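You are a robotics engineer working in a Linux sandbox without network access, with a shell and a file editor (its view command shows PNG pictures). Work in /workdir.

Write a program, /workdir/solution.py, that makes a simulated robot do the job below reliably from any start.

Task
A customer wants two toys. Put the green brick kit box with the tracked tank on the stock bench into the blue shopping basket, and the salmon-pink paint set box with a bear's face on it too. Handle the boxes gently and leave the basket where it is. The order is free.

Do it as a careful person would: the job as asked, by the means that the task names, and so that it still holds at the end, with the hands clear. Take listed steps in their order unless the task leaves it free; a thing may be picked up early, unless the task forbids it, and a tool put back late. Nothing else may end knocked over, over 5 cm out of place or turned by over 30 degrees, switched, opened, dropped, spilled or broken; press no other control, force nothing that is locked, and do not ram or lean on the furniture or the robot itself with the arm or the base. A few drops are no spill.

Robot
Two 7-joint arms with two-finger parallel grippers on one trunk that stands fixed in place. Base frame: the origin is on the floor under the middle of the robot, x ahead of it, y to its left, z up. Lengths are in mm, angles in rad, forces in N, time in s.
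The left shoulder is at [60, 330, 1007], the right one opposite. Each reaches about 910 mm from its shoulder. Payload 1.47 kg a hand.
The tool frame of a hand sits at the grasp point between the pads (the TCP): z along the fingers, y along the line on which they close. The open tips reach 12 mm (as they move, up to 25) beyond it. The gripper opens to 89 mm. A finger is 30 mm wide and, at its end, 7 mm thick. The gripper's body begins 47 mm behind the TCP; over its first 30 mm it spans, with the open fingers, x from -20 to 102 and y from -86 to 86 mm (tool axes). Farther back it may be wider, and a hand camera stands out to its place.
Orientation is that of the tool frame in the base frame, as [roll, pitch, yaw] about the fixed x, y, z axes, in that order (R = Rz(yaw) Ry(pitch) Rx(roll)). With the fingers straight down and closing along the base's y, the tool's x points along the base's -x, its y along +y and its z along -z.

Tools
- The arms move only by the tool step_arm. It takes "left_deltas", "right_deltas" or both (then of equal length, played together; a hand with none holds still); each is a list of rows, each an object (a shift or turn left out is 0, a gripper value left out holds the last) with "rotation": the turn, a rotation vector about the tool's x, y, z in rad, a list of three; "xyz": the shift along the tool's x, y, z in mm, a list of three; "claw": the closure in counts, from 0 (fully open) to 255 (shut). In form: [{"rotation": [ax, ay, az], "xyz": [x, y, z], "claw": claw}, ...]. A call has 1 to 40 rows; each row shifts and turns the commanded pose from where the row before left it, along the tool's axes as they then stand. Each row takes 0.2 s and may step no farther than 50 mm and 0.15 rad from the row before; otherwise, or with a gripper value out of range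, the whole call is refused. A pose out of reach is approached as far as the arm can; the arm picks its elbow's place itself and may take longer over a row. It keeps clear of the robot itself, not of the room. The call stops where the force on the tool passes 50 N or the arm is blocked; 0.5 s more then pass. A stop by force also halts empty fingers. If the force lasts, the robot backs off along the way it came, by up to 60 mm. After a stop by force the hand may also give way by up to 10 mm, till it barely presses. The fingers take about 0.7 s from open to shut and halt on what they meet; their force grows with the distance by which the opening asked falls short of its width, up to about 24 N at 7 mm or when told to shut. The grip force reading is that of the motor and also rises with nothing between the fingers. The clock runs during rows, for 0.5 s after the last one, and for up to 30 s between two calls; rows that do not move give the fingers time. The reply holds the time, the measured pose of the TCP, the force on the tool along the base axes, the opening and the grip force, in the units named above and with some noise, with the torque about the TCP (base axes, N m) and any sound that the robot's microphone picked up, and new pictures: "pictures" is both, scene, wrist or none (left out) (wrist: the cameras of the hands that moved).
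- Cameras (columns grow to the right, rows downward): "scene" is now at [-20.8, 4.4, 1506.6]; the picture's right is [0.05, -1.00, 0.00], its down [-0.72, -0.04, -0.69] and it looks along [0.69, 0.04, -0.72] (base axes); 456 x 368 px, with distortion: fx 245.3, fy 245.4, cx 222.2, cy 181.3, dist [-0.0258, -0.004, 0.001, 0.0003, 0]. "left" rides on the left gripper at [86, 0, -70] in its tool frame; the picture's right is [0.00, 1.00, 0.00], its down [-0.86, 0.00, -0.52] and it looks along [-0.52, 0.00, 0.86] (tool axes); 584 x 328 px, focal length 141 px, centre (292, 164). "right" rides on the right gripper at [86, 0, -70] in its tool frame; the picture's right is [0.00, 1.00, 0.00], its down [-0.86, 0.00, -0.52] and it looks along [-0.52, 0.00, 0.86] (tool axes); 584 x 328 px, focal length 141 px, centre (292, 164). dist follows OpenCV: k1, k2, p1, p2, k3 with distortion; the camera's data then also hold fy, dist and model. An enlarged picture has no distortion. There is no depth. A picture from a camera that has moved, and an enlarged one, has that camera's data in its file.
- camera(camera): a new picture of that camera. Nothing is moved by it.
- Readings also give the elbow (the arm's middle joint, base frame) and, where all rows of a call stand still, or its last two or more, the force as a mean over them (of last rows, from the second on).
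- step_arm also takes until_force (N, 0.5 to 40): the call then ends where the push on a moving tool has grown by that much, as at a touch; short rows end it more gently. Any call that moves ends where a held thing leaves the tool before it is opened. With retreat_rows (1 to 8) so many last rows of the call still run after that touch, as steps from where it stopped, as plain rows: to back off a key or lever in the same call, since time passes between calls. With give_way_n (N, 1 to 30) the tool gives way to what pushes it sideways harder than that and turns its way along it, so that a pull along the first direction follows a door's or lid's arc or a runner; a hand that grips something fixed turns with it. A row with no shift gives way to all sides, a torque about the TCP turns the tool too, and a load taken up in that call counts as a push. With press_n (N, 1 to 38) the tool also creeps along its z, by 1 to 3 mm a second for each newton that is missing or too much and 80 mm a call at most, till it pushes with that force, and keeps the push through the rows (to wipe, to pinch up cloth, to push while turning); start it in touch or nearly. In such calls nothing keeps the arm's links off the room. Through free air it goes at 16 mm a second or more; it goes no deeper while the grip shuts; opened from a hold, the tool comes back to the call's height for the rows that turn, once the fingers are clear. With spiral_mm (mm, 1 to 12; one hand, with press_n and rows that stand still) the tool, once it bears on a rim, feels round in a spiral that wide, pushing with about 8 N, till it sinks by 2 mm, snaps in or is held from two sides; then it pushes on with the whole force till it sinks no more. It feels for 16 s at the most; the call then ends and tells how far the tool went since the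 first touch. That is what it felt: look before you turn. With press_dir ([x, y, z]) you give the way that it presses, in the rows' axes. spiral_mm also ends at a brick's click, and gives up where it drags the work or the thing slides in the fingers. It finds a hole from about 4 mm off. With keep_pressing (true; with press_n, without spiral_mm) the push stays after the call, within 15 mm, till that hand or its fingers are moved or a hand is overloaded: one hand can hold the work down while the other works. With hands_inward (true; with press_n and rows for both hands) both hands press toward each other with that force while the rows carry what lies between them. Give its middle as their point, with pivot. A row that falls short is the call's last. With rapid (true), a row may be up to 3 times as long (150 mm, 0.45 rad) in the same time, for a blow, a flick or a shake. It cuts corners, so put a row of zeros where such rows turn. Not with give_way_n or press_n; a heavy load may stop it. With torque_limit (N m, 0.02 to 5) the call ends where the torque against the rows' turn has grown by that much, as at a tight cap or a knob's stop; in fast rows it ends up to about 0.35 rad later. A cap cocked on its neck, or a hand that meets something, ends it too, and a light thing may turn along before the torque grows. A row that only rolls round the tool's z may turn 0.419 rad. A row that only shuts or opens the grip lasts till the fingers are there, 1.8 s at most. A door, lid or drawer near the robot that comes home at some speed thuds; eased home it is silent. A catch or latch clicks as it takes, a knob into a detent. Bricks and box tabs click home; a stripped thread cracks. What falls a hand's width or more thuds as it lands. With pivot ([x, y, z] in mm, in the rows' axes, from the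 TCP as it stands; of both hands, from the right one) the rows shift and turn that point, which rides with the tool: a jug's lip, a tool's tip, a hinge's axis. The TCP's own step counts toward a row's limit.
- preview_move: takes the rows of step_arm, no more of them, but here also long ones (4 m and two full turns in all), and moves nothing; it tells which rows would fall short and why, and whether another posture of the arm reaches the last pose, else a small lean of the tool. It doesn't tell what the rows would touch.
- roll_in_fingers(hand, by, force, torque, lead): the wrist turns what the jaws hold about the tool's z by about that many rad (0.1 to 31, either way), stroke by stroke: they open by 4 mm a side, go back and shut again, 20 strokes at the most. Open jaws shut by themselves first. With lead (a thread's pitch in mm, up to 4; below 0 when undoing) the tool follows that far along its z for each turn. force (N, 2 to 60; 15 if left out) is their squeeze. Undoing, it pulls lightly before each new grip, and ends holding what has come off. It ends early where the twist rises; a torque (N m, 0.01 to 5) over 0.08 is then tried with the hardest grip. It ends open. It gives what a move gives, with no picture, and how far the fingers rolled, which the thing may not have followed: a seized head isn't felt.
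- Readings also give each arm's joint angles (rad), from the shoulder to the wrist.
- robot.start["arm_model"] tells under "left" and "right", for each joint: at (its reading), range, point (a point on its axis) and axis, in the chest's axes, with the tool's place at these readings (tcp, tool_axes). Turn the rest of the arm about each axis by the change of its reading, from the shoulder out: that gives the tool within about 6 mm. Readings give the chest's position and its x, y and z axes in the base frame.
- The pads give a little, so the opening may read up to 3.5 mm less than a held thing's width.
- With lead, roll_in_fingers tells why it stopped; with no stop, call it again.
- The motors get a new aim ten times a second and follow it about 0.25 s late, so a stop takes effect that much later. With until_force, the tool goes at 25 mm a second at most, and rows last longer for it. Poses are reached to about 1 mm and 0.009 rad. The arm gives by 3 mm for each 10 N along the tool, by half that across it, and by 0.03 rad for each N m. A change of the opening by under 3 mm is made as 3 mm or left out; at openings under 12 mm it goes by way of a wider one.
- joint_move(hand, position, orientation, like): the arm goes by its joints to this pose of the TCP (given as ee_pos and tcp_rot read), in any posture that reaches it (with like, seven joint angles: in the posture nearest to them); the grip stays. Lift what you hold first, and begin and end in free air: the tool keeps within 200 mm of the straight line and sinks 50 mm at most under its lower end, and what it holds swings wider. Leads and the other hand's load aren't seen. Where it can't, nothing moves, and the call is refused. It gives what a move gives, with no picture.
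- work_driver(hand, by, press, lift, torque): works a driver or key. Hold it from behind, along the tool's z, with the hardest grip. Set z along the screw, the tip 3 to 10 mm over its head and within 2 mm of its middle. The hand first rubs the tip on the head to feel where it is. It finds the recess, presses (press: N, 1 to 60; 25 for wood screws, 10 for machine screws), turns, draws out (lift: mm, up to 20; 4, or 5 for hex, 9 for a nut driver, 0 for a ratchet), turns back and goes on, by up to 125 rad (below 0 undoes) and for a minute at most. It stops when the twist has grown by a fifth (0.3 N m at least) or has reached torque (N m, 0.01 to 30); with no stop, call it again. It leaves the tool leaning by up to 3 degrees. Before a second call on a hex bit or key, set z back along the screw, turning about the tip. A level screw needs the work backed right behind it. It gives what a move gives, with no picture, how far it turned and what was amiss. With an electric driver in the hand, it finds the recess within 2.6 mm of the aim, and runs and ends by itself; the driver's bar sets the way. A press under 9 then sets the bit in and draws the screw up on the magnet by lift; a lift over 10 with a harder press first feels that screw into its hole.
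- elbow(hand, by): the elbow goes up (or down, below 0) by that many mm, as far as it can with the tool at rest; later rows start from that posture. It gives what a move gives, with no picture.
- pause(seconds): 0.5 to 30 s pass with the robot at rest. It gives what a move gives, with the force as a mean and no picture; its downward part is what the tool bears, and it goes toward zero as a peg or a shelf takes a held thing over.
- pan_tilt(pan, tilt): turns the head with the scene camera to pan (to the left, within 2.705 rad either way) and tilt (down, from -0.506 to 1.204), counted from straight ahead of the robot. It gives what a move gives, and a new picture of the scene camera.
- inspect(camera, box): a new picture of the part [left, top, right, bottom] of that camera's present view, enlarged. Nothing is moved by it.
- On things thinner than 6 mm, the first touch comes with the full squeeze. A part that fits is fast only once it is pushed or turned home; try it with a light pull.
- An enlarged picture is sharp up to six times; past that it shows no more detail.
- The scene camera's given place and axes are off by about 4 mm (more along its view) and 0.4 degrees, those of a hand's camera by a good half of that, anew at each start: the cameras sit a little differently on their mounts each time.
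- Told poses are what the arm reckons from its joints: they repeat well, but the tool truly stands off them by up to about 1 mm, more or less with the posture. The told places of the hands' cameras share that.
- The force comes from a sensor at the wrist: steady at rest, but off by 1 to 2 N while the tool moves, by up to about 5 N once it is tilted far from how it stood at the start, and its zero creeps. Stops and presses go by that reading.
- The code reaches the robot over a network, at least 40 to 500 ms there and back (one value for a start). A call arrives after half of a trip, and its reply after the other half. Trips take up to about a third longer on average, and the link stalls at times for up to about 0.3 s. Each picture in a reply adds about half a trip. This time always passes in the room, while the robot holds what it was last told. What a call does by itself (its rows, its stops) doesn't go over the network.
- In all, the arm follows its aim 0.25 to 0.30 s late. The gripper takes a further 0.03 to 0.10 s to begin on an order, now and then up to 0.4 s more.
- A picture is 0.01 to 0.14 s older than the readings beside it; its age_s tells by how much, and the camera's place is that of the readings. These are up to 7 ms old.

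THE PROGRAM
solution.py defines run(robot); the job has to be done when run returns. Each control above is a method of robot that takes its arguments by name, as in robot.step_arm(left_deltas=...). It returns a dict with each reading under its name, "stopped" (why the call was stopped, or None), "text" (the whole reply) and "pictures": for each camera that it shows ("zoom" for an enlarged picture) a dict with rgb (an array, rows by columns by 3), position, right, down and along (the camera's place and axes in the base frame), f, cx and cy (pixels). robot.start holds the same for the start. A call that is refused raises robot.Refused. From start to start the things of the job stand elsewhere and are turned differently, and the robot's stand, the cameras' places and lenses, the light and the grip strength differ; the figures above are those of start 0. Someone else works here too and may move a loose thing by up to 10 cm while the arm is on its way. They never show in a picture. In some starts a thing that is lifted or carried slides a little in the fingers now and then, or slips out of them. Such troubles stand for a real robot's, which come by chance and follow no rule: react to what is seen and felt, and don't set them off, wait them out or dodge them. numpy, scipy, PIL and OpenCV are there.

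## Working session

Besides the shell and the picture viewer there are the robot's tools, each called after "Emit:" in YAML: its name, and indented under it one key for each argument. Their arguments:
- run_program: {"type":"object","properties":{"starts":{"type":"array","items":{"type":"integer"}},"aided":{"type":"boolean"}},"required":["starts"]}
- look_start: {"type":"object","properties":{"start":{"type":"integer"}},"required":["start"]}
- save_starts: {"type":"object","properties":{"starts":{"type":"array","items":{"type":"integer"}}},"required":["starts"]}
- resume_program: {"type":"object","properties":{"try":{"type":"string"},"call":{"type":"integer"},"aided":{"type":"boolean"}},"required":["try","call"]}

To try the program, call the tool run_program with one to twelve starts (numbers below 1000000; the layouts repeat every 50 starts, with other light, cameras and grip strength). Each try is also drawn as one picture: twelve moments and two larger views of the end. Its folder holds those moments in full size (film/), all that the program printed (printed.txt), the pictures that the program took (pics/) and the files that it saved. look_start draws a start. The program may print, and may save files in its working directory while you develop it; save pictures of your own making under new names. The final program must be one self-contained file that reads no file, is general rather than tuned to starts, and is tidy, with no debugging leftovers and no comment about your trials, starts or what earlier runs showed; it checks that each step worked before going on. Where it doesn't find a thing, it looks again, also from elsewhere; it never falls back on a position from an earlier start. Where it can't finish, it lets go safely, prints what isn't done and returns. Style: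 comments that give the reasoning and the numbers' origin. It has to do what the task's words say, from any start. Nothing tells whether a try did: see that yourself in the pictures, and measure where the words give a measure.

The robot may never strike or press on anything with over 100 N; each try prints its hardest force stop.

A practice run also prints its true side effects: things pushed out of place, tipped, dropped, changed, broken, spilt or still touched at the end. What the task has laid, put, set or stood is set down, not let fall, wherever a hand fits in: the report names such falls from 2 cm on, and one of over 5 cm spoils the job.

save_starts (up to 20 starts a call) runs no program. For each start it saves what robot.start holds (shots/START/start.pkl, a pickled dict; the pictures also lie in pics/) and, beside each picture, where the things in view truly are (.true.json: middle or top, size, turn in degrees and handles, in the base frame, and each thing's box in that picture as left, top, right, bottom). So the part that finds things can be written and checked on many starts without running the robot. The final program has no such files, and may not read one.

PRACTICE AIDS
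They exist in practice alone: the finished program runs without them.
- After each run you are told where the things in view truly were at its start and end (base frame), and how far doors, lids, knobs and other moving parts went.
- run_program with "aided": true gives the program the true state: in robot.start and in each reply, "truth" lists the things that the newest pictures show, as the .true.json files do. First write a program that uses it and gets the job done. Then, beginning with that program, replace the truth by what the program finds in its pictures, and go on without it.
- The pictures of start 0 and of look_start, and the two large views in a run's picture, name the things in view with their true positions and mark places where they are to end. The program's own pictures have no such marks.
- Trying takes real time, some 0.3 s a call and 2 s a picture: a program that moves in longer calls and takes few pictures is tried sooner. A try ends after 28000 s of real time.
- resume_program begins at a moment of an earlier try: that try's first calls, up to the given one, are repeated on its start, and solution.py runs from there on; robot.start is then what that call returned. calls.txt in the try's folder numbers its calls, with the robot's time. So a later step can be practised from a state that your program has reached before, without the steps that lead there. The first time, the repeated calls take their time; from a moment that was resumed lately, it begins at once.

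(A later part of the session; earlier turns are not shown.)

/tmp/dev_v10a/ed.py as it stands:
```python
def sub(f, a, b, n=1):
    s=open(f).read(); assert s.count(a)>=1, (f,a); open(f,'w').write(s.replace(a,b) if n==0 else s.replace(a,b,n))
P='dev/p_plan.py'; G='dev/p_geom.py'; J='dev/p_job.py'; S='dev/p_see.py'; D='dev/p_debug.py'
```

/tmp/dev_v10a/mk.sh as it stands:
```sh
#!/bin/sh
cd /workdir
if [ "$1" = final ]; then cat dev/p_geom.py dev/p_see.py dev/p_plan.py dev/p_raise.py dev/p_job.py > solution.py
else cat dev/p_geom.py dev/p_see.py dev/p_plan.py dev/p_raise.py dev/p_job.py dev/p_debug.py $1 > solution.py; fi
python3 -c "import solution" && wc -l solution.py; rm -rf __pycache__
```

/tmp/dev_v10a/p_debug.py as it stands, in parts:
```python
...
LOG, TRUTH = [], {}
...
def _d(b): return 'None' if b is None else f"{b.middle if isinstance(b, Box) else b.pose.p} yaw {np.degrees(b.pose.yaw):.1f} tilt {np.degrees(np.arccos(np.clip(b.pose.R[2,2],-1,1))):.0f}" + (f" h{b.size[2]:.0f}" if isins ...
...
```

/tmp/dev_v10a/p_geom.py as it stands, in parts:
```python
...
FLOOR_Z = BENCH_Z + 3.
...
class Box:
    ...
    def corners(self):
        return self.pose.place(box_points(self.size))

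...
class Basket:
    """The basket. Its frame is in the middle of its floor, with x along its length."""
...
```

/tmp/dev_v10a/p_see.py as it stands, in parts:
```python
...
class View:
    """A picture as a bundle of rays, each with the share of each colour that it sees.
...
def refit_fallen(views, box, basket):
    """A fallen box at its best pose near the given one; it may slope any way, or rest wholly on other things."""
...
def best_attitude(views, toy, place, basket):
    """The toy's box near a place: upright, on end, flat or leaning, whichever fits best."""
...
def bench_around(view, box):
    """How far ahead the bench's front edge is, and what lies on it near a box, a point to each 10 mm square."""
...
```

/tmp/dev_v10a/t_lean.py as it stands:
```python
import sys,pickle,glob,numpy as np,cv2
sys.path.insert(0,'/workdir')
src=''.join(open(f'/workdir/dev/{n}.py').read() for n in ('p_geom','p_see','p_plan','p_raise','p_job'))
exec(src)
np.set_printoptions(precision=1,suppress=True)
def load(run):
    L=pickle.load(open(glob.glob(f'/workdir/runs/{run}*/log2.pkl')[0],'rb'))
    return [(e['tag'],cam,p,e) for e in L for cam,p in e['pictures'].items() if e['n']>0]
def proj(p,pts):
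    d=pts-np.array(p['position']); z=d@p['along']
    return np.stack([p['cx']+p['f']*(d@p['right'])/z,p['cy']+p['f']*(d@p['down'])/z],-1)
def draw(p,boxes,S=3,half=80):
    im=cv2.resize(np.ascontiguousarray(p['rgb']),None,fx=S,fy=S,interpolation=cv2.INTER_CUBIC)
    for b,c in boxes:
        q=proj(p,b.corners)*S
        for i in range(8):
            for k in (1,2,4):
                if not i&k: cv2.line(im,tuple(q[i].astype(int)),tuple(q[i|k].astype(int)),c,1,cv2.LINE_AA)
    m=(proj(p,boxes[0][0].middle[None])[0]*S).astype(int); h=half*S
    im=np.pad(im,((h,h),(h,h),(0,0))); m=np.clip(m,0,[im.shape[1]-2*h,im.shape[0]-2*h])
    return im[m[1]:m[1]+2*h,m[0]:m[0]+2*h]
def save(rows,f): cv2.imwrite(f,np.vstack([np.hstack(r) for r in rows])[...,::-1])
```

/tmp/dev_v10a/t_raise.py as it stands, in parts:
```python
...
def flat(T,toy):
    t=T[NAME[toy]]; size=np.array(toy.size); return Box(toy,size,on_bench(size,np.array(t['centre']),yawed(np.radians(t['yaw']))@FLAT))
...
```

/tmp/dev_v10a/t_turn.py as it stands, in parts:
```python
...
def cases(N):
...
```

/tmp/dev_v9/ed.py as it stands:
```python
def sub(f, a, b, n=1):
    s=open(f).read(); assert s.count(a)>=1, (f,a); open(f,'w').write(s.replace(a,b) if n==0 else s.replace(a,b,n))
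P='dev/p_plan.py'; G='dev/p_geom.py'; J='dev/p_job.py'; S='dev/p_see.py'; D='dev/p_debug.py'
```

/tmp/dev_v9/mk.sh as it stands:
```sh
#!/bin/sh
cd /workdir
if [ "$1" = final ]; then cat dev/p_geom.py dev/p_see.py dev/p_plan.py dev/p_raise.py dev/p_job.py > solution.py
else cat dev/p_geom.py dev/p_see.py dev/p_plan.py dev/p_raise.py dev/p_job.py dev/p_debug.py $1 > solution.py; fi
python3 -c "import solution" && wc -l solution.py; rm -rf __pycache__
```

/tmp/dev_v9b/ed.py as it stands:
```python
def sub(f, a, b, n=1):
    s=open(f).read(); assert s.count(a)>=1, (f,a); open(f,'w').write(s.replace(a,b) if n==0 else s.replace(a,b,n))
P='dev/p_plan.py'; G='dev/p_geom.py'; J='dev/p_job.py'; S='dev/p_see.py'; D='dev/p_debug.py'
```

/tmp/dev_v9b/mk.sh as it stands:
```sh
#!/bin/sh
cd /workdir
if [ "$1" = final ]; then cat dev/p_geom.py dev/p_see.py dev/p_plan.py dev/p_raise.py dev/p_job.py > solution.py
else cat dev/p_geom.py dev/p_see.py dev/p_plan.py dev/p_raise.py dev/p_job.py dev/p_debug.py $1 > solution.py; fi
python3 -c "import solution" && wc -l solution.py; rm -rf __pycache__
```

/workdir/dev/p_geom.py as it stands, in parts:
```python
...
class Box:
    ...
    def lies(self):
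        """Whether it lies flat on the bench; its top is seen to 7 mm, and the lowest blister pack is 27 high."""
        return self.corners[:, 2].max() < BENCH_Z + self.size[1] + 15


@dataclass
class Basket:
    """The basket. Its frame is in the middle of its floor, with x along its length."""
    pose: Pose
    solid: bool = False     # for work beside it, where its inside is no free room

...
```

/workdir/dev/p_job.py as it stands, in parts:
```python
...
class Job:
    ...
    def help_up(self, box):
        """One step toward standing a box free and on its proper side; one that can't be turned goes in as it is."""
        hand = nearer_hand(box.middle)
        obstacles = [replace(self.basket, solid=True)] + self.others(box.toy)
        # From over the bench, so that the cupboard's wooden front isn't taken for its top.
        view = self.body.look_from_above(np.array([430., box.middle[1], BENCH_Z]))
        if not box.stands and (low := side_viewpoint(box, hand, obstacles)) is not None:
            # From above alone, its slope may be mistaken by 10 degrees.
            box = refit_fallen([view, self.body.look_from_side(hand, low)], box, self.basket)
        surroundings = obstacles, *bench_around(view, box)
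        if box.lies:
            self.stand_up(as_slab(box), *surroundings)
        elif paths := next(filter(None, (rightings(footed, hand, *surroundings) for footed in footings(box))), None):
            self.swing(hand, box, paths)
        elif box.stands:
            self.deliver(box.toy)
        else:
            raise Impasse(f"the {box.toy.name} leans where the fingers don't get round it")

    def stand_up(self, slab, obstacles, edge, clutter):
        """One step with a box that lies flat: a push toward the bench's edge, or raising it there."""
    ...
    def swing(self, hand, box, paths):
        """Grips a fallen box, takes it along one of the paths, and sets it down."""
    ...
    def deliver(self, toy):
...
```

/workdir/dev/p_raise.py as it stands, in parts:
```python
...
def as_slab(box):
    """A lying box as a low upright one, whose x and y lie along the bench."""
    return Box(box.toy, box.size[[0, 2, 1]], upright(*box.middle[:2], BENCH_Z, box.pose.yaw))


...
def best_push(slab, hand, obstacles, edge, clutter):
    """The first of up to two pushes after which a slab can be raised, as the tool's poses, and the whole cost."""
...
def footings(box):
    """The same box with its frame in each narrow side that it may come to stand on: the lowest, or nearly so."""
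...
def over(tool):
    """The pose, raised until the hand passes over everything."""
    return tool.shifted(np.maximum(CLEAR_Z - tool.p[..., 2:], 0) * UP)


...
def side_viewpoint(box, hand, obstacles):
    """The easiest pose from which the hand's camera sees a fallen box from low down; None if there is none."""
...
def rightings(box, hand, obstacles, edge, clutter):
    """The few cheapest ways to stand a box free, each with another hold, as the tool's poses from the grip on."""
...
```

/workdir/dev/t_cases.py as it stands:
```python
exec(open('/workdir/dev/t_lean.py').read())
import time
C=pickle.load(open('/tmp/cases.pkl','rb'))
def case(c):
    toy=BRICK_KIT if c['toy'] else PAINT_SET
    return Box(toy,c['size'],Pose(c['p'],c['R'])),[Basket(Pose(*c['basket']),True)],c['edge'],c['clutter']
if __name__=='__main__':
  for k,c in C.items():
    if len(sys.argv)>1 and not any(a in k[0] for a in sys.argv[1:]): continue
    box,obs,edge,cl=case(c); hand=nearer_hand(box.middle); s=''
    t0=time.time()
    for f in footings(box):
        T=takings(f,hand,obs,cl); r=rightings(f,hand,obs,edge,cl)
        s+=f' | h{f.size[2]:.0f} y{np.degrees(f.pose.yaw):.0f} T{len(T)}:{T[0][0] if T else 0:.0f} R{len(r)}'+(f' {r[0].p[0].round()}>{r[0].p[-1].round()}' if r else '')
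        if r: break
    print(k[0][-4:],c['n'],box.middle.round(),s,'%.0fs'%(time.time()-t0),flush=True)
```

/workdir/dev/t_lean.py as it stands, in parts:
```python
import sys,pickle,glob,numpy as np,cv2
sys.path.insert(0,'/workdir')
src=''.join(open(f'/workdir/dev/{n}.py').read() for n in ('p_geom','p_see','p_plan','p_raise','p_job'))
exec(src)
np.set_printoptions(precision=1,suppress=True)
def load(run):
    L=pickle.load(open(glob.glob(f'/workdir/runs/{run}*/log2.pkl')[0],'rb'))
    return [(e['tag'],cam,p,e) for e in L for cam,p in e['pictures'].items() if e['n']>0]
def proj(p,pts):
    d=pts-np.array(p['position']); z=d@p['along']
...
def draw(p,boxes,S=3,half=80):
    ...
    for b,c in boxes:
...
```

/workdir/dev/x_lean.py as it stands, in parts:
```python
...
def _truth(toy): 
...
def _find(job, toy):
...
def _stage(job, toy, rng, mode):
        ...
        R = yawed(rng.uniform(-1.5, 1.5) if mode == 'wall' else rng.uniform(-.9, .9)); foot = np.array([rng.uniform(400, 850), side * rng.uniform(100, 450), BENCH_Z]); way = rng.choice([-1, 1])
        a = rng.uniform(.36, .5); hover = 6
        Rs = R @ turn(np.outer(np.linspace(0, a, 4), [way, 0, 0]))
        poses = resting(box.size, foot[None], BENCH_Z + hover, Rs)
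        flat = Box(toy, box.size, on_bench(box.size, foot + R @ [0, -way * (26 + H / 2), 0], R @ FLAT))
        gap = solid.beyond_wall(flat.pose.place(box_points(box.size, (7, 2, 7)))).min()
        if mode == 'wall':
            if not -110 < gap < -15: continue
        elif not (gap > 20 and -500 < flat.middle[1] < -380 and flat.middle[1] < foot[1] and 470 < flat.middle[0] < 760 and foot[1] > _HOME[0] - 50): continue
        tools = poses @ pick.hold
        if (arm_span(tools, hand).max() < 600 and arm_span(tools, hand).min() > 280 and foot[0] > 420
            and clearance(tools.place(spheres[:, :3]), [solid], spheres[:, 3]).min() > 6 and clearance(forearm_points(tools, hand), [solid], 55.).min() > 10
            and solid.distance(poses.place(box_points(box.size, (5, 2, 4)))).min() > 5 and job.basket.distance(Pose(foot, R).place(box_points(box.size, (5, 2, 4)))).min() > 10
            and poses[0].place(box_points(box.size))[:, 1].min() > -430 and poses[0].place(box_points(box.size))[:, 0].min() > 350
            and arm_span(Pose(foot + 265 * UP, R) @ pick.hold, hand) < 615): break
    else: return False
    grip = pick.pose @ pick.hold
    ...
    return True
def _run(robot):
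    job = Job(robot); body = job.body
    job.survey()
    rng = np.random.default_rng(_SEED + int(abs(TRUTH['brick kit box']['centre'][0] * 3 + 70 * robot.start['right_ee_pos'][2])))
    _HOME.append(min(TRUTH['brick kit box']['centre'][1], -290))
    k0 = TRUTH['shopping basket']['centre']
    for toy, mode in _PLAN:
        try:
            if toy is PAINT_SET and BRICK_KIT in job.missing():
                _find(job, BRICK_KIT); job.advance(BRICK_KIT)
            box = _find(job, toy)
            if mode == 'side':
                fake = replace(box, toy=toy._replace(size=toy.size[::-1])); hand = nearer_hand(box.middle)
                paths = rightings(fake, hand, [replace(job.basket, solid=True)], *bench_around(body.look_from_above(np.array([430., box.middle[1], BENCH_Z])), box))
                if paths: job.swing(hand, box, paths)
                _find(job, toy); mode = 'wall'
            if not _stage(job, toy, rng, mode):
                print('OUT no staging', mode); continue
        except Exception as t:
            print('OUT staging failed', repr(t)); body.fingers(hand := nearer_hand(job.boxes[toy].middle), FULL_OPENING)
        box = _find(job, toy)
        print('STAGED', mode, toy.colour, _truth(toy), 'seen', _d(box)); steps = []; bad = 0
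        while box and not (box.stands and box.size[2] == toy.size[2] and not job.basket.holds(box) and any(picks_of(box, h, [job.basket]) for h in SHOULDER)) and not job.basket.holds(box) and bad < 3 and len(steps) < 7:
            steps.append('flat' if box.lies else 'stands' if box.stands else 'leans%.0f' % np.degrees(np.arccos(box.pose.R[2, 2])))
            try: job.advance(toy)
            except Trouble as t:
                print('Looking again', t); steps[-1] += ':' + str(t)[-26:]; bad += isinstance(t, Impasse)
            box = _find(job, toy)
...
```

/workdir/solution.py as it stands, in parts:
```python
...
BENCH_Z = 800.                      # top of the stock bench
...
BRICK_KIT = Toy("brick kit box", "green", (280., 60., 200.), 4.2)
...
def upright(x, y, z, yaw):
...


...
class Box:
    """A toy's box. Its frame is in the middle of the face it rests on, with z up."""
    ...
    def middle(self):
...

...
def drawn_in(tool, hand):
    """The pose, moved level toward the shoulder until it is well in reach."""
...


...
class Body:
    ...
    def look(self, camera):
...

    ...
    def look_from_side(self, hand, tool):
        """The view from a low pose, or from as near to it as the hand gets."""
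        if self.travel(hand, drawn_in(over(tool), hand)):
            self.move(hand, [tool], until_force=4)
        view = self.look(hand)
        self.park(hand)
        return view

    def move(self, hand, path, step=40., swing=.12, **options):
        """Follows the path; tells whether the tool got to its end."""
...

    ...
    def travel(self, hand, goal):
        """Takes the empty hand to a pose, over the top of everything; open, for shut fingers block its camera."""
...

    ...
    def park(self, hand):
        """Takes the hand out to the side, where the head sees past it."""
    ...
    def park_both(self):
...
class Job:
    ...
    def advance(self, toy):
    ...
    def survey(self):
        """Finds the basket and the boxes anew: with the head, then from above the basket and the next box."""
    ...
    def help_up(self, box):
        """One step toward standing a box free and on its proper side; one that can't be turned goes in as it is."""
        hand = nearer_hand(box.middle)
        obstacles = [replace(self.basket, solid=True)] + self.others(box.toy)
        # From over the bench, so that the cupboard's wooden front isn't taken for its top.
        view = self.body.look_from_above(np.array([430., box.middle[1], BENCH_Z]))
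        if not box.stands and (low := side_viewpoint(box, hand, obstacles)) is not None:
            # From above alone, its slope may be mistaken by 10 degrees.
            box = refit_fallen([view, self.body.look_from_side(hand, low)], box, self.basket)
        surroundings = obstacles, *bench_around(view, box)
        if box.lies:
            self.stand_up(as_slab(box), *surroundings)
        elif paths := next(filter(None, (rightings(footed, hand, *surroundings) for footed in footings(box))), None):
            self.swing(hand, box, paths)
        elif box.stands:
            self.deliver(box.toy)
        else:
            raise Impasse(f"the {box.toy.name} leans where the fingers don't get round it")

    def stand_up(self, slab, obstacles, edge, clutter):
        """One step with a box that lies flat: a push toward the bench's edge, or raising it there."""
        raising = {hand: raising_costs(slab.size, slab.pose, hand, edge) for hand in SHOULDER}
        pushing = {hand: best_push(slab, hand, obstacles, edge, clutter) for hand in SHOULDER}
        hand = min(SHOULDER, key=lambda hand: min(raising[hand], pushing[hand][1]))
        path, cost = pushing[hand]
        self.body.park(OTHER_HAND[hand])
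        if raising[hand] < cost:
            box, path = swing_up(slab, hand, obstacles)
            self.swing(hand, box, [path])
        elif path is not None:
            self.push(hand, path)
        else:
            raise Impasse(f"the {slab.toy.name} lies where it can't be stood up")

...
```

View /tmp/a.png

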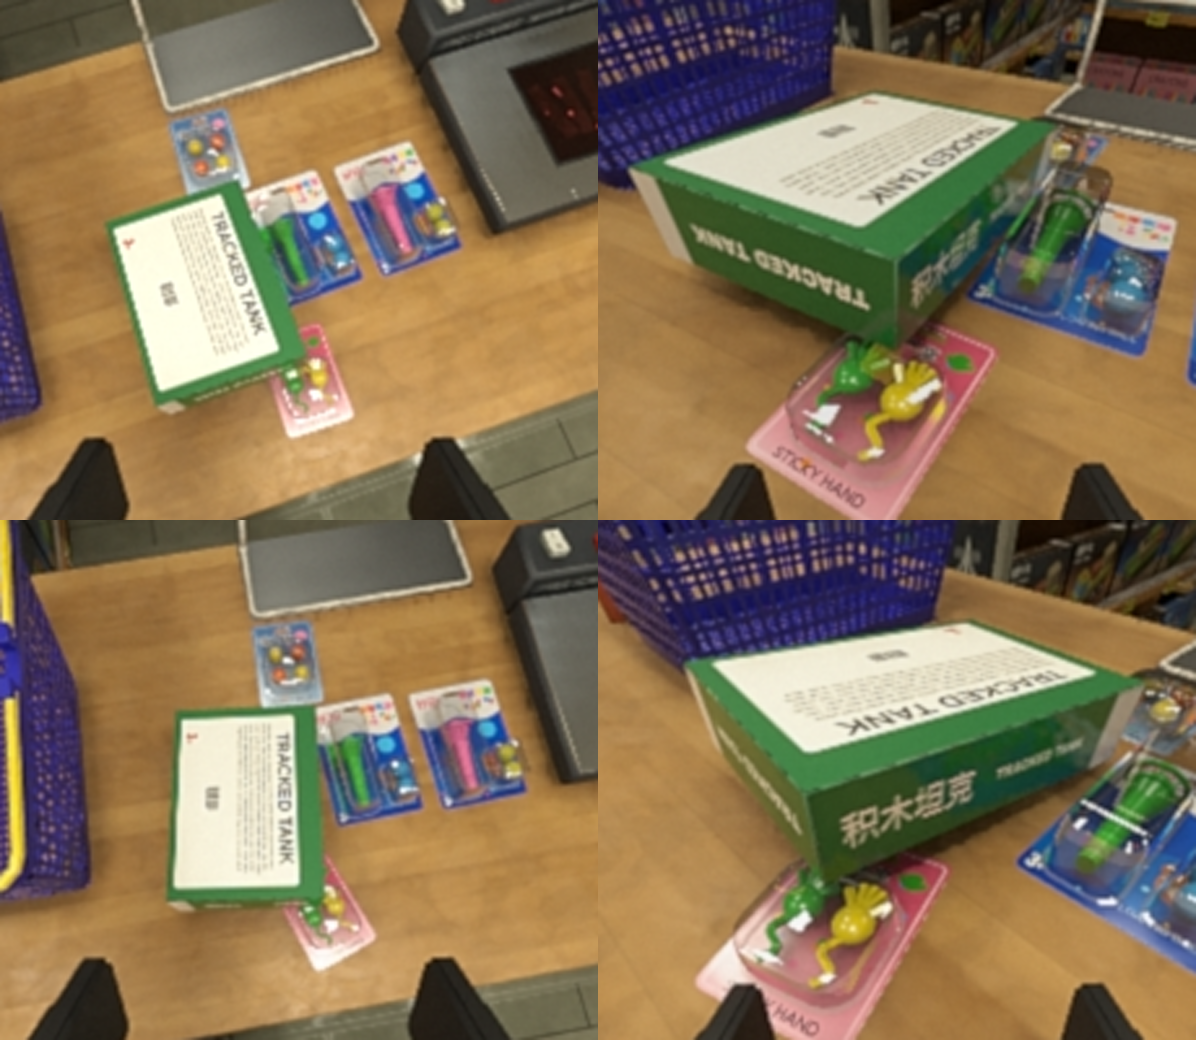

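```bash
cd /workdir; cp solution.py /tmp/final_v10.py; rm -rf /tmp/dev_v10b; cp -r dev /tmp/dev_v10b; python3 - <<'E'
import sys; sys.path.insert(0,'dev')
from ed import *
R='dev/p_raise.py'
sub(R,'''    """A lying box as a low upright one, whose x and y lie along the bench."""
    return Box(box.toy, box.size[[0, 2, 1]], upright(*box.middle[:2], BENCH_Z, box.pose.yaw))
''','''    """A lying box as a low upright one, whose x and y lie along the bench; a sloping one at its mean height."""
    z = BENCH_Z if box.lies else box.middle[2] - box.size[1] / 2
    return Box(box.toy, box.size[[0, 2, 1]], upright(*box.middle[:2], z, box.pose.yaw))
''')
s=open('dev/x_lean.py').read()
s=s[:s.index('def _run')].replace("-500 < flat.middle[1] < -380","-440 < flat.middle[1] < -360")+'''
def _run(robot):
    job = Job(robot); body = job.body
    job.survey()
    rng = np.random.default_rng(_SEED + int(abs(TRUTH['brick kit box']['centre'][0] * 3 + 70 * robot.start['right_ee_pos'][2])))
    _HOME.append(min(TRUTH['brick kit box']['centre'][1], -290))
    toy = BRICK_KIT
    if not _stage(job, toy, rng, 'packs'): return print('OUT no staging')
    box = _find(job, toy)
    print('STAGED', _truth(toy), 'seen', _d(box))
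    Box.lies = property(lambda b: True)
    globals()['as_slab'] = lambda box: Box(box.toy, box.size[[0, 2, 1]], upright(*box.middle[:2], max(BENCH_Z, box.middle[2] - 30), box.pose.yaw))
    for k in range(2):
        try: job.advance(toy)
        except Trouble as t: print('OUT', t)
        box = _find(job, toy)
        print('OUT', _truth(toy))
        if _truth(toy)[0][2] < 832 or _truth(toy)[0][2] > 890: break
    body.park_both()
'''
open('dev/x_push.py','w').write(s)
E
dev/mk.sh dev/x_push.py
```

```text
1707 solution.py
```

Emit:
run_program:
  starts: [1029,1038,1040,1044]
  aided: true

```text
start 1029: the program ran to its end; ended at 298 s after 52 calls; force stops 0; side effects: none; picture: runs/075_start1029/film.png
truly, at the start (base frame, mm): brick kit box middle [423.0, -291.0, 900.0], turned 10.0 degrees; shopping basket middle [644.0, 26.0, 908.0], turned -3.0 degrees; craft kit box middle [531.0, 328.0, 905.0], turned -112.0 degrees; left basket handle middle [478.0, 35.0, 1021.0], turned to -0.0 degrees (shut 0.0, open 97.0)
truly, at the end (base frame, mm): brick kit box middle [547.0, -325.0, 831.0], turned -2.0 degrees; shopping basket middle [644.0, 26.0, 908.0], turned -3.0 degrees; craft kit box middle [531.0, 328.0, 905.0], turned -112.0 degrees
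truly, parts that move: left basket handle turns from 0 (shut) to 97 (open) degrees: -0 at the start, -0 to -0 on the way, -0 at the end; right basket handle turns from 0 (shut) to 97 (open) degrees: -0 at the start, -0 to -0 on the way, -0 at the end; scanner power switch turns from 8 (shut) to -8 (open) degrees: -8 at the start, -8 to -8 on the way, -8 at the end

start 1038: the program ran to its end; ended at 41 s after 7 calls; force stops 0; side effects: none; picture: runs/075_start1038/film.png
truly, at the start (base frame, mm): brick kit box middle [631.0, -358.0, 900.0], turned 154.0 degrees; shopping basket middle [700.0, -100.0, 908.0], turned 0.0 degrees; craft kit box middle [892.0, 207.0, 905.0], turned -168.0 degrees; left basket handle middle [534.0, -100.0, 1021.0], turned to -0.0 degrees (shut 0.0, open 97.0)
truly, at the end (base frame, mm): brick kit box middle [631.0, -358.0, 900.0], turned 154.0 degrees; shopping basket middle [700.0, -100.0, 908.0], turned 0.0 degrees; craft kit box middle [892.0, 207.0, 905.0], turned -168.0 degrees; left basket handle middle [534.0, -100.0, 1021.0], turned to -0.0 degrees (shut 0.0, open 97.0); right basket handle middle [866.0, -100.0, 1021.0], turned to -0.0 degrees (shut 0.0, open 97.0)
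truly, parts that move: left basket handle turns from 0 (shut) to 97 (open) degrees: -0 at the start, -0 to -0 on the way, -0 at the end; right basket handle turns from 0 (shut) to 97 (open) degrees: -0 at the start, -0 to -0 on the way, -0 at the end

start 1040: the program ran to its end; ended at 388 s after 86 calls; force stops 0; side effects: hand pink was pushed out of place; picture: runs/075_start1040/film.png
truly, at the start (base frame, mm): brick kit box middle [577.0, -337.0, 900.0], turned 2.0 degrees; shopping basket middle [556.0, 48.0, 908.0], turned 160.0 degrees; craft kit box middle [597.0, 394.0, 905.0], turned 135.0 degrees; right basket handle middle [399.0, 103.0, 1021.0], turned to -0.0 degrees (shut 0.0, open 97.0); sticky hand toy middle [455.0, -470.0, 814.0], turned -90.0 degrees
truly, at the end (base frame, mm): brick kit box middle [448.0, -461.0, 901.0], turned 3.0 degrees; shopping basket middle [556.0, 48.0, 908.0], turned 160.0 degrees; craft kit box middle [597.0, 394.0, 905.0], turned 135.0 degrees
truly, parts that move: right basket handle turns from 0 (shut) to 97 (open) degrees: -0 at the start, -0 to -0 on the way, -0 at the end; left basket handle turns from 0 (shut) to 97 (open) degrees: -0 at the start, -0 to -0 on the way, -0 at the end

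start 1044: the program ran to its end; ended at 285 s after 52 calls; force stops 0; side effects: hand pink was pushed out of place; picture: runs/075_start1044/film.png
truly, at the start (base frame, mm): brick kit box middle [715.0, -256.0, 900.0], turned 6.0 degrees; shopping basket middle [726.0, 12.0, 908.0], turned -173.0 degrees; craft kit box middle [578.0, 342.0, 905.0], turned 64.0 degrees; right basket handle middle [561.0, -7.0, 1021.0], turned to -0.0 degrees (shut 0.0, open 97.0)
truly, at the end (base frame, mm): brick kit box middle [645.0, -311.0, 831.0], turned 2.0 degrees; shopping basket middle [726.0, 12.0, 908.0], turned -173.0 degrees; craft kit box middle [578.0, 342.0, 905.0], turned 64.0 degrees
truly, parts that move: right basket handle turns from 0 (shut) to 97 (open) degrees: -0 at the start, -0 to -0 on the way, -0 at the end; left basket handle turns from 0 (shut) to 97 (open) degrees: -0 at the start, -0 to -0 on the way, -0 at the end; scanner power switch turns from 8 (shut) to -8 (open) degrees: -8 at the start, -8 to -8 on the way, -8 at the end; clear key slides from 0 (shut) to 4 (open) mm: -0 at the start, -0 to -0 on the way, -0 at the end
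```

```bash
cd /workdir; for d in runs/075*; do echo == $d; grep -E "^(OUT|STAGED|Traceback|PLAN push.*array|PLAN refit)|Error" $d/printed.txt | sed -E 's/\.0\b//g; s/ +/ /g; s/array//g' | cut -c1-200; done
```

```text
== runs/075_start1029
STAGED ([569, -425, 867], 17, 76) seen [ 567.1 -422.3 867.9] yaw 20.1 tilt 66 h200
PLAN refit 2 [ 569.3 -425.2 866.8] yaw 17.3 tilt 76 h200 z 800-934
PLAN push [ 569.3 -425.2 866.8] yaw 17.3 tilt 0 h60 edge 247 now inf push 15.7 (([ 577.8, -563.9, 886.8]), ([ 513.2, -418. , 886.8]), ([-72.7, -95.4, 0. ]))
OUT ([547, -325, 831], -2, 90)
== runs/075_start1038
OUT no staging
== runs/075_start1040
STAGED ([497, -459, 867], 3, 89) seen [ 499.1 -464.8 867.6] yaw -87.1 tilt 74 h280
PLAN refit 2 [ 500.4 -459.8 867.5] yaw -87.3 tilt 85 h280 z 822-913
PLAN push [ 500.4 -459.8 867.5] yaw -87.3 tilt 0 h60 edge 301 now inf push 8.6 (([ 677.7, -451.3, 893.2]), ([ 535.9, -458.1, 893.2]), ([ 2.7, 2.7, 20. ]))
OUT ([382, -462, 857], 3, 90)
PLAN refit 2 [ 386.1 -462.9 856.2] yaw -87.9 tilt 90 h280 z 825-887
PLAN push [ 386.1 -462.9 856.2] yaw -87.9 tilt 0 h60 edge 302 now 0.1 push 5.2 (([ 558.8, -397.5, 876.2]), ([ 526.8, -394.2, 876.2]), ([2.1, 3.9, 0. ]))
OUT ([448, -461, 901], 3, 1)
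== runs/075_start1044
STAGED ([655, -419, 861], 15, 76) seen [ 652.8 -420.8 854.5] yaw -70.5 tilt 100 h280
PLAN refit 2 [ 654.3 -420.4 859.1] yaw -75.6 tilt 87 h280 z 800-918
PLAN push [ 654.3 -420.4 859.1] yaw -75.6 tilt 0 h60 edge 296 now inf push 17.4 (([ 656.6, -561.8, 884.8]), ([ 626.3, -419.3, 884.8]), ([-75.6, -87.9, 20. ]))
OUT ([645, -311, 831], 2, 90)
```

```bash
cd /workdir; for s in 1029 1044; do ls runs/075_start$s/pics | grep right.png | tr '\n' ' '; echo; done; python3 - <<'E'
exec(open('/workdir/dev/t_lean.py').read())
rows=[]
for run in ('075_start1029','075_start1044'):
    seq=[(t,c,p,e) for t,c,p,e in load(run) if c=='right']
    print([(t[:22],e['n']) for t,c,p,e in seq])
    pick=[seq[1],[s for s in seq if 'help_up' in s[0]][0],seq[-1]]
    row=[]
    for t,c,p,e in pick:
        X,Y=np.meshgrid(np.arange(850,330,-1.3),np.arange(-180,-700,-1.3),indexing='ij')
        q=proj(p,np.stack([X,Y,0*X+810],-1).reshape(-1,3)).reshape(X.shape+(2,)).astype(np.float32)
        row.append(cv2.remap(np.ascontiguousarray(p['rgb']),q[...,0],q[...,1],cv2.INTER_CUBIC))
    rows.append(row)
save(rows,'/tmp/a.png')
E
```

```text
000_right.png 007_right.png 010_right.png 017_right.png 021_right.png 023_right.png 034_right.png 037_right.png 040_right.png 044_right.png 065_right.png 068_right.png 
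000_right.png 006_right.png 010_right.png 017_right.png 021_right.png 023_right.png 034_right.png 037_right.png 040_right.png 044_right.png 064_right.png 067_right.png 
[('look_from_above<survey', 5), ('look_from_above<survey', 7), ('check_grip<w<lift<_sta', 12), ('check_grip<w<lift<_sta', 15), ('check_grip<w<cross<_st', 17), ('look_from_above<survey', 25), ('look_from_above<survey', 27), ('look_from_above<help_u', 29), ('look_from_side<help_up', 32), ('look_from_above<survey', 49), ('look_from_above<survey', 51)]
[('look_from_above<survey', 5), ('look_from_above<survey', 7), ('check_grip<w<lift<_sta', 12), ('check_grip<w<lift<_sta', 15), ('check_grip<w<cross<_st', 17), ('look_from_above<survey', 25), ('look_from_above<survey', 27), ('look_from_above<help_u', 29), ('look_from_side<help_up', 32), ('look_from_above<survey', 49), ('look_from_above<survey', 51)]
```

View /tmp/a.png

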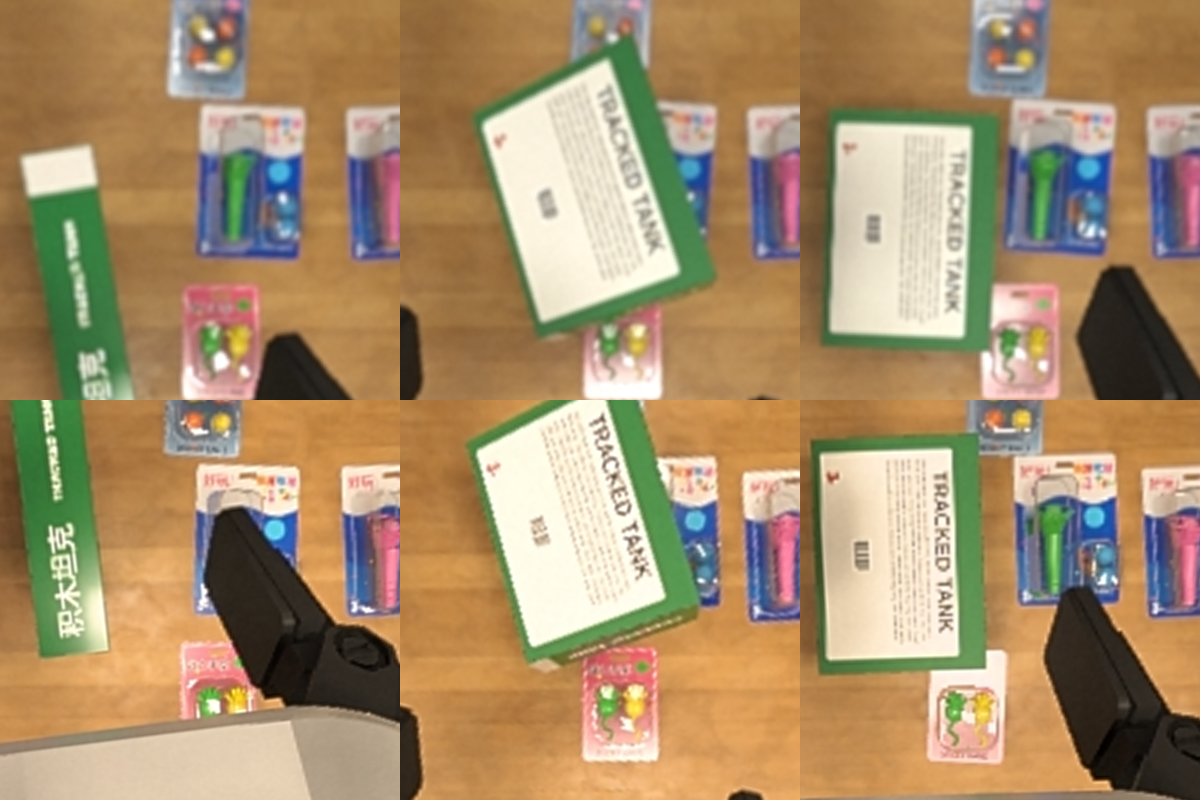

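```bash
cd /workdir; cat runs/074_start1056/pics/037_right.json | head -c 500; echo; cat > dev/t_1056.py <<'E'
exec(open('/workdir/dev/t_lean.py').read())
import json
d='/workdir/runs/074_start1056/pics/'
def pic(n):
    j=json.load(open(d+n+'.json')); j={k:(np.array(v) if isinstance(v,list) else v) for k,v in j.items()}
    j['rgb']=cv2.imread(d+n+'.png')[...,::-1].copy()
    if 'f' not in j: j['f']=j.get('fx',j.get('focal'))
    return j
wood=View(pic('000_right')).wood
basket=Basket(upright(717,-45,FLOOR_Z,np.radians(178)))
out=pickle.load(open('/tmp/cases.pkl','rb'))
for a,b,c,e in (('031','034','037','041'),('048','051','054','058'),('102','105','107','111')):
    V=[View(pic(x+'_right'),wood) for x in (a,b,c,e)]
    box=best_attitude(V[:2],BRICK_KIT,np.array([610.,-400,845]),basket)
    box=refit_fallen(V[2:],box,basket); edge,cl=bench_around(V[2],box)
    print(box.middle,box.corners[:,2].round())
    out[('074_start1056',int(c))]=dict(toy=True,size=box.size,p=box.pose.p,R=box.pose.R,basket=(basket.pose.p,basket.pose.R),edge=edge,clutter=cl,n=int(c))
pickle.dump(out,open('/tmp/cases.pkl','wb'))
E
export OMP_NUM_THREADS=1; python3 dev/t_1056.py 2>&1 | tail -5; python3 dev/t_cases.py | sed -E 's/ +/ /g; s/\.( |\])/\1/g' | cut -c1-170
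```

```text
{"position": [401.8, -448.7, 1338.4], "right": [-0.3262, -0.9453, -0.004], "down": [-0.9337, 0.3229, -0.155], "along": [0.1479, -0.0468, -0.9879], "f": 141.1, "cx": 292.0, "cy": 164.0, "age_s": 0.092}
[ 609.7 -435.7  854.7] [812. 851. 870. 909. 800. 839. 859. 898.]
[ 605.1 -434.3  855.3] [911. 882. 851. 823. 888. 859. 828. 800.]
[ 604.8 -399.5  837.7] [809. 813. 869. 873. 802. 807. 862. 867.]
1024 38 [ 485 -502 857] | h280 y-91 T6:6 R6 [ 603 -586 869]>[ 582 -237 1002] 2s
1024 61 [ 485 -510 854] | h280 y83 T0:0 R0 | h200 y-7 T0:0 R0 | h200 y173 T0:0 R0 | h280 y-97 T0:0 R0 5s
1029 38 [ 571 -422 866] | h200 y-164 T23:0 R8 [ 535 -512 891]>[ 437 -266 1000] 1s
1029 87 [ 565 -423 864] | h200 y23 T25:0 R8 [ 541 -517 889]>[ 470 -324 1000] 1s
1033 38 [ 602 -445 859] | h200 y154 T18:4 R8 [ 567 -516 873]>[ 726 -300 1000] 1s
1033 99 [ 625 -417 858] | h200 y-16 T21:3 R8 [ 603 -491 878]>[ 727 -350 1000] 2s
1033 134 [ 635 -390 856] | h200 y-10 T25:2 R8 [ 681 -477 878]>[ 712 -311 1000] 2s
1033 167 [ 643 -337 855] | h200 y-8 T24:2 R8 [ 572 -405 876]>[ 369 -371 1000] 2s
1033 216 [ 541 -467 868] | h280 y-75 T5:5 R4 [ 620 -531 874]>[ 468 -356 1002] 3s
1038 38 [ 517 -514 858] | h200 y7 T26:1 R8 [ 527 -590 880]>[ 476 -350 1000] 1s
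1038 87 [ 511 -519 855] | h200 y1 T27:2 R8 [ 513 -597 875]>[ 477 -350 1000] 1s
1038 110 [ 519 -504 856] | h200 y1 T24:2 R8 [ 520 -582 875]>[ 476 -350 1000] 1s
1038 133 [ 526 -487 856] | h200 y2 T24:2 R8 [ 528 -565 874]>[ 476 -350 1000] 2s
1038 160 [ 529 -445 853] | h200 y-179 T21:4 R8 [ 531 -524 868]>[ 716 -350 1000] 1s
1038 183 [ 534 -405 853] | h200 y3 T22:4 R8 [ 478 -486 867]>[ 421 -280 1000] 1s
1038 204 [ 542 -376 852] | h200 y177 T20:4 R8 [ 538 -455 866]>[ 776 -400 1000] 1s
1038 225 [ 550 -330 849] | h200 y-3 T12:5 R0 | h280 y-93 T15:5 R0 | h280 y87 T15:5 R0 7s
1040 38 [ 504 -435 867] | h200 y6 T28:0 R8 [ 511 -509 896]>[ 495 -300 1000] 1s
1040 87 [ 549 -423 862] | h200 y11 T26:0 R8 [ 505 -509 889]>[ 470 -312 1000] 1s
1024 38 [ 482 -512 853] | h200 y-2 T0:0 R0 | h280 y88 T0:0 R0 | h280 y-92 T0:0 R0 | h200 y178 T0:0 R0 5s
1033 38 [ 601 -445 859] | h200 y-25 T18:4 R8 [ 566 -516 873]>[ 727 -350 1000] 1s
1033 207 [ 685 -441 855] | h200 y-167 T16:2 R8 [ 644 -531 874]>[ 488 -313 1000] 1s
1038 38 [ 513 -491 857] | h200 y8 T29:1 R8 [ 524 -568 879]>[ 476 -350 1000] 1s
1038 105 [ 580 -503 851] | h280 y-78 T19:4 R0 | h200 y12 T20:4 R7 [ 479 -606 869]>[ 359 -376 1000] 4s
1044 38 [ 652 -415 859] | h200 y-167 T26:1 R8 [ 611 -504 880]>[ 570 -264 1000] 2s
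1044 83 [ 645 -374 856] | h200 y-165 T23:2 R8 [ 605 -464 878]>[ 367 -315 1000] 2s
1044 113 [ 651 -327 855] | h200 y7 T30:2 R8 [ 600 -411 877]>[ 427 -258 1000] 2s
1044 137 [ 669 -285 860] | h200 y-174 T35:0 R8 [ 616 -367 886]>[ 365 -257 1000] 1s
1044 210 [ 544 -265 925] | h200 y-52 T60:0 R8 [ 564 -234 996]>[ 426 -304 1000] 2s
1044 271 [ 575 -360 862] | h200 y-139 T24:0 R8 [ 624 -418 889]>[ 426 -289 1000] 1s
1056 37 [ 610 -436 855] | h200 y-5 T22:5 R8 [ 543 -509 873]>[ 547 -295 1000] 1s
1056 54 [ 605 -434 855] | h200 y175 T20:5 R8 [ 539 -508 872]>[ 367 -245 1000] 1s
1056 107 [ 605 -399 838] | h200 y-10 T0:0 R0 | h280 y80 T0:0 R0 | h280 y-100 T0:0 R0 | h200 y170 T0:0 R0 8s
```

```bash
cd /workdir; python3 - <<'E'
import sys; sys.path.insert(0,'dev')
from ed import *
sub(G,'''        return self.corners[:, 2].max() < BENCH_Z + self.size[1] + 15
''','''        return self.corners[:, 2].max() < BENCH_Z + self.size[1] + 15

    @property
    def pushable(self):
        """Whether it lies with at least one edge on the bench, and the other no higher than a pack can prop it."""
        heights = self.corners[:, 2] - BENCH_Z
        return heights.min() < 15 and heights.max() < self.size[1] + 75
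''')
sub(J,'''        if box.lies:
            self.stand_up(as_slab(box), *surroundings)
        elif paths := next(filter(None, (rightings(footed, hand, *surroundings) for footed in footings(box))), None):
            self.swing(hand, box, paths)
        elif box.stands:
            self.deliver(box.toy)
        else:
''','''        # A grip comes first, for a push may drag along what the box rests on.
        choices = (rightings(footed, hand, *surroundings) for footed in footings(box) if not box.lies)
        if paths := next(filter(None, choices), None):
            self.swing(hand, box, paths)
        elif box.stands:
            self.deliver(box.toy)
        elif box.pushable:
            self.stand_up(as_slab(box), *surroundings)
        else:
''')
E
dev/mk.sh
```

```text
1656 solution.py
```

Emit:
run_program:
  starts: [1056,1008,1025,1039]
  aided: true

```text
start 1056: the program ran to its end; ended at 412 s after 106 calls; force stops 0; side effects: none; picture: runs/076_start1056/film.png
truly, at the start (base frame, mm): brick kit box middle [575.0, -329.0, 900.0], turned 3.0 degrees; shopping basket middle [717.0, -45.0, 908.0], turned 178.0 degrees; craft kit box middle [596.0, 220.0, 905.0], turned -115.0 degrees; right basket handle middle [551.0, -40.0, 1021.0], turned to -0.0 degrees (shut 0.0, open 97.0)
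truly, at the end (base frame, mm): brick kit box middle [719.0, -82.0, 903.0], turned -2.0 degrees; shopping basket middle [717.0, -45.0, 908.0], turned 178.0 degrees; craft kit box middle [662.0, 11.0, 908.0], turned -2.0 degrees
truly, parts that move: right basket handle turns from 0 (shut) to 97 (open) degrees: -0 at the start, -0 to -0 on the way, -0 at the end; left basket handle turns from 0 (shut) to 97 (open) degrees: -0 at the start, -0 to -0 on the way, -0 at the end; top bench drawer unit drawer slides from 0 (shut) to 475 (open) mm: 0 at the start, 0 to 0 on the way, 0 at the end

start 1008: the program ran to its end; ended at 243 s after 60 calls; force stops 0; side effects: none; picture: runs/076_start1008/film.png
truly, at the start (base frame, mm): brick kit box middle [480.0, -346.0, 900.0], turned 25.0 degrees; shopping basket middle [650.0, -50.0, 908.0], turned 0.0 degrees; craft kit box middle [604.0, 418.0, 905.0], turned -30.0 degrees; left basket handle middle [484.0, -50.0, 1021.0], turned to -0.0 degrees (shut 0.0, open 97.0)
truly, at the end (base frame, mm): brick kit box middle [658.0, -91.0, 903.0], turned 7.0 degrees; shopping basket middle [650.0, -50.0, 908.0], turned 0.0 degrees; craft kit box middle [591.0, 2.0, 908.0], turned 0.0 degrees
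truly, parts that move: left basket handle turns from 0 (shut) to 97 (open) degrees: -0 at the start, -0 to -0 on the way, -0 at the end; right basket handle turns from 0 (shut) to 97 (open) degrees: -0 at the start, -0 to -0 on the way, -0 at the end; top bench drawer unit drawer slides from 0 (shut) to 475 (open) mm: 0 at the start, 0 to 0 on the way, 0 at the end

start 1025: the program ran to its end; ended at 247 s after 60 calls; force stops 0; side effects: none; picture: runs/076_start1025/film.png
truly, at the start (base frame, mm): brick kit box middle [875.0, -382.0, 900.0], turned -10.0 degrees; shopping basket middle [728.0, 18.0, 908.0], turned 169.0 degrees; craft kit box middle [569.0, 363.0, 905.0], turned 76.0 degrees; right basket handle middle [565.0, 48.0, 1021.0], turned to -0.0 degrees (shut 0.0, open 97.0)
truly, at the end (base frame, mm): brick kit box middle [711.0, -13.0, 903.0], turned -11.0 degrees; shopping basket middle [728.0, 18.0, 908.0], turned 169.0 degrees; craft kit box middle [675.0, 81.0, 908.0], turned -11.0 degrees
truly, parts that move: right basket handle turns from 0 (shut) to 97 (open) degrees: -0 at the start, -0 to -0 on the way, -0 at the end; left basket handle turns from 0 (shut) to 97 (open) degrees: -0 at the start, -0 to -0 on the way, -0 at the end; top bench drawer unit drawer slides from 0 (shut) to 475 (open) mm: 0 at the start, 0 to 0 on the way, 0 at the end

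start 1039: the program ran to its end; ended at 546 s after 116 calls; force stops 0; side effects: none; picture: runs/076_start1039/film.png
truly, at the start (base frame, mm): brick kit box middle [469.0, -261.0, 900.0], turned -177.0 degrees; shopping basket middle [650.0, 0.0, 908.0], turned 0.0 degrees; craft kit box middle [508.0, 235.0, 905.0], turned -156.0 degrees; left basket handle middle [484.0, 0.0, 1021.0], turned to -0.0 degrees (shut 0.0, open 97.0)
truly, at the end (base frame, mm): brick kit box middle [652.0, -38.0, 903.0], turned -172.0 degrees; shopping basket middle [650.0, 0.0, 908.0], turned 0.0 degrees; craft kit box middle [645.0, 28.0, 908.0], turned -167.0 degrees
truly, parts that move: left basket handle turns from 0 (shut) to 97 (open) degrees: -0 at the start, -0 to -0 on the way, -0 at the end; right basket handle turns from 0 (shut) to 97 (open) degrees: -0 at the start, -0 to -0 on the way, -0 at the end; top bench drawer unit drawer slides from 0 (shut) to 475 (open) mm: 0 at the start, 0 to 0 on the way, 0 at the end; second bench drawer unit drawer slides from 0 (shut) to 475 (open) mm: 0 at the start, 0 to 0 on the way, 0 at the end
```

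```bash
cd /workdir; for d in runs/076*; do echo == $d; grep -E "^(Looking|Not done|Traceback|PLAN push.*array|PLAN refit|PLAN swing|PLAN rightings)|Error" $d/printed.txt | sed -E 's/\.0\b//g; s/ +/ /g; s/array//g' | cut -c1-170; done
```

```text
== runs/076_start1008
== runs/076_start1025
== runs/076_start1039
Looking again: the brick kit box slipped out
Looking again: the paint set box slipped out
Looking again: the paint set box slipped out
Looking again: the paint set box slipped out
== runs/076_start1056
Looking again: the brick kit box didn't come up
Looking again: the brick kit box didn't come up
```

```bash
cd /workdir; cat > /tmp/t.py <<'E'
__name__='x'
exec(open('/workdir/dev/t_cases.py').read())
for k,c in C.items():
    if not ('1056' in k[0] or c['n'] in (225,105)): continue
    box,obs,edge,cl=case(c); slab=as_slab(box)
    p,cost=best_push(slab,'right',obs,edge,cl)
    print(k[0],c['n'],box.middle,box.lies,box.pushable,round(cost,1),p and (p.p[2],p.p[-3]))
E
export OMP_NUM_THREADS=1; python3 /tmp/t.py
```

```text
072_start1038 225 [ 550.5 -329.8  849.2] False True 8.2 (array([ 725.9, -377.5,  874.9]), array([ 588. , -392.1,  874.9]))
073_start1038 105 [ 579.7 -502.7  851. ] False True 15.9 (array([ 753.7, -465.1,  881.4]), array([ 568. , -505.2,  881.4]))
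074_start1056 37 [ 609.7 -435.7  854.7] False True 16.7 (array([ 565.7, -567.5,  874.7]), array([ 557.7, -489.8,  874.7]))
074_start1056 54 [ 605.1 -434.3  855.3] False True 16.4 (array([ 527.6, -563.1,  875.3]), array([ 515. , -496.7,  875.3]))
074_start1056 107 [ 604.8 -399.5  837.7] True True 15.4 (array([ 548.8, -526.6,  850. ]), array([ 548.6, -472. ,  850. ]))
```

```bash
cd /workdir; python3 - <<'E'
import sys; sys.path.insert(0,'dev')
from ed import *
R='dev/p_raise.py'
sub(J,'''        """The view from a low pose, or from as near to it as the hand gets."""
        if self.travel(hand, drawn_in(over(tool), hand)):
            self.move(hand, [tool], until_force=4)
        view = self.look(hand)
        self.park(hand)
''','''        """The view from a low pose; None if the hand doesn't get there."""
        arrived = self.travel(hand, drawn_in(over(tool), hand)) and self.move(hand, [tool], until_force=4)
        view = self.look(hand) if arrived else None
        self.park(hand)
''')
sub(J,'''        if not box.stands and (low := side_viewpoint(box, hand, obstacles)) is not None:
            # From above alone, its slope may be mistaken by 10 degrees.
            box = refit_fallen([view, self.body.look_from_side(hand, low)], box, self.basket)
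''','''        # From above alone, a fallen box's slope may be mistaken by 10 degrees.
        low = None if box.stands else side_viewpoint(box, hand, obstacles)
        if low is not None and (side_view := self.body.look_from_side(hand, low)):
            box = refit_fallen([view, side_view], box, self.basket)
''')
sub(J,'''        """One step with a box that lies flat: a push toward the bench's edge, or raising it there."""''','''        """One step with a box that lies flat or nearly: a push toward the bench's edge, or raising it there."""''')
E
dev/mk.sh final; awk 'length>120{print FILENAME": "FNR}' solution.py; awk '/def help_up/,/def stand_up/' solution.py; awk '/def reach_round/,/def deliver/' solution.py; grep -n -i "trial\|start [0-9]\|earlier\|debug\|truth\|pickle\|open(" solution.py; cp solution.py /tmp/final_v11.py; rm -rf /tmp/dev_v11; cp -r dev /tmp/dev_v11
```

```text
1593 solution.py
    def help_up(self, box):
        """One step toward standing a box free and on its proper side; one that can't be turned goes in as it is."""
        hand = nearer_hand(box.middle)
        obstacles = [replace(self.basket, solid=True)] + self.others(box.toy)
        # From over the bench, so that the cupboard's wooden front isn't taken for its top.
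        view = self.body.look_from_above(np.array([430., box.middle[1], BENCH_Z]))
        # From above alone, a fallen box's slope may be mistaken by 10 degrees.
        low = None if box.stands else side_viewpoint(box, hand, obstacles)
        if low is not None and (side_view := self.body.look_from_side(hand, low)):
            box = refit_fallen([view, side_view], box, self.basket)
        surroundings = obstacles, *bench_around(view, box)
        # A grip comes first, for a push may drag along what the box rests on.
        choices = (rightings(footed, hand, *surroundings) for footed in footings(box) if not box.lies)
        if paths := next(filter(None, choices), None):
            self.swing(hand, box, paths)
        elif box.stands:
            self.deliver(box.toy)
        elif box.pushable:
            self.stand_up(as_slab(box), *surroundings)
        else:
            raise Impasse(f"the {box.toy.name} leans where the fingers don't get round it")

    def stand_up(self, slab, obstacles, edge, clutter):
    def reach_round(self, hand, paths):
        """Brings the open fingers round a fallen box; returns the first of the paths for which that works."""
        body = self.body
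        for path in paths:
            aside = drawn_back(path[0])
            if not (body.travel(hand, drawn_in(over(aside), hand)) and body.reaches(hand, [aside, *path])):
                body.park(hand)
                continue
            if body.move(hand, [aside], until_force=4):
                body.move(hand, [path[0]], until_force=4)
                # A touch within 8 of the grip still leaves two thirds of the pads on the box.
                if np.linalg.norm(body.tool(hand).p - path.p[0]) < 8:
                    return path
                body.move(hand, [aside], step=15.)
            body.rise(hand)
        raise Impasse("the fingers don't get round the fallen box")

    def swing(self, hand, box, paths):
        """Grips a fallen box, takes it along one of the paths, and sets it down."""
        body = self.body
        path = self.reach_round(hand, paths)
        body.fingers(hand, 0.)
        passed = body.swing_through(hand, box, path[1:])
        # Stopped on the way, a box that is already upright stays there; any other goes back.
        upright_enough = body.tool(hand).R[2] @ path.R[-1, 2] > np.cos(.2)
        if not upright_enough:
            body.swing_through(hand, box, path[:passed + 1][::-1])
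        raised = body.grips(hand, box) and upright_enough
        if body.grips(hand, box, ASKEW_WIDTH):
            body.move(hand, [body.tool(hand).shifted(-250 * UP)], until_force=6)
        body.fingers(hand, FULL_OPENING)
        if not raised:
            body.move(hand, [drawn_back(body.tool(hand))], step=15.)
            body.rise(hand)
            raise Trouble("the fallen box didn't come up")

    def deliver(self, toy):
```

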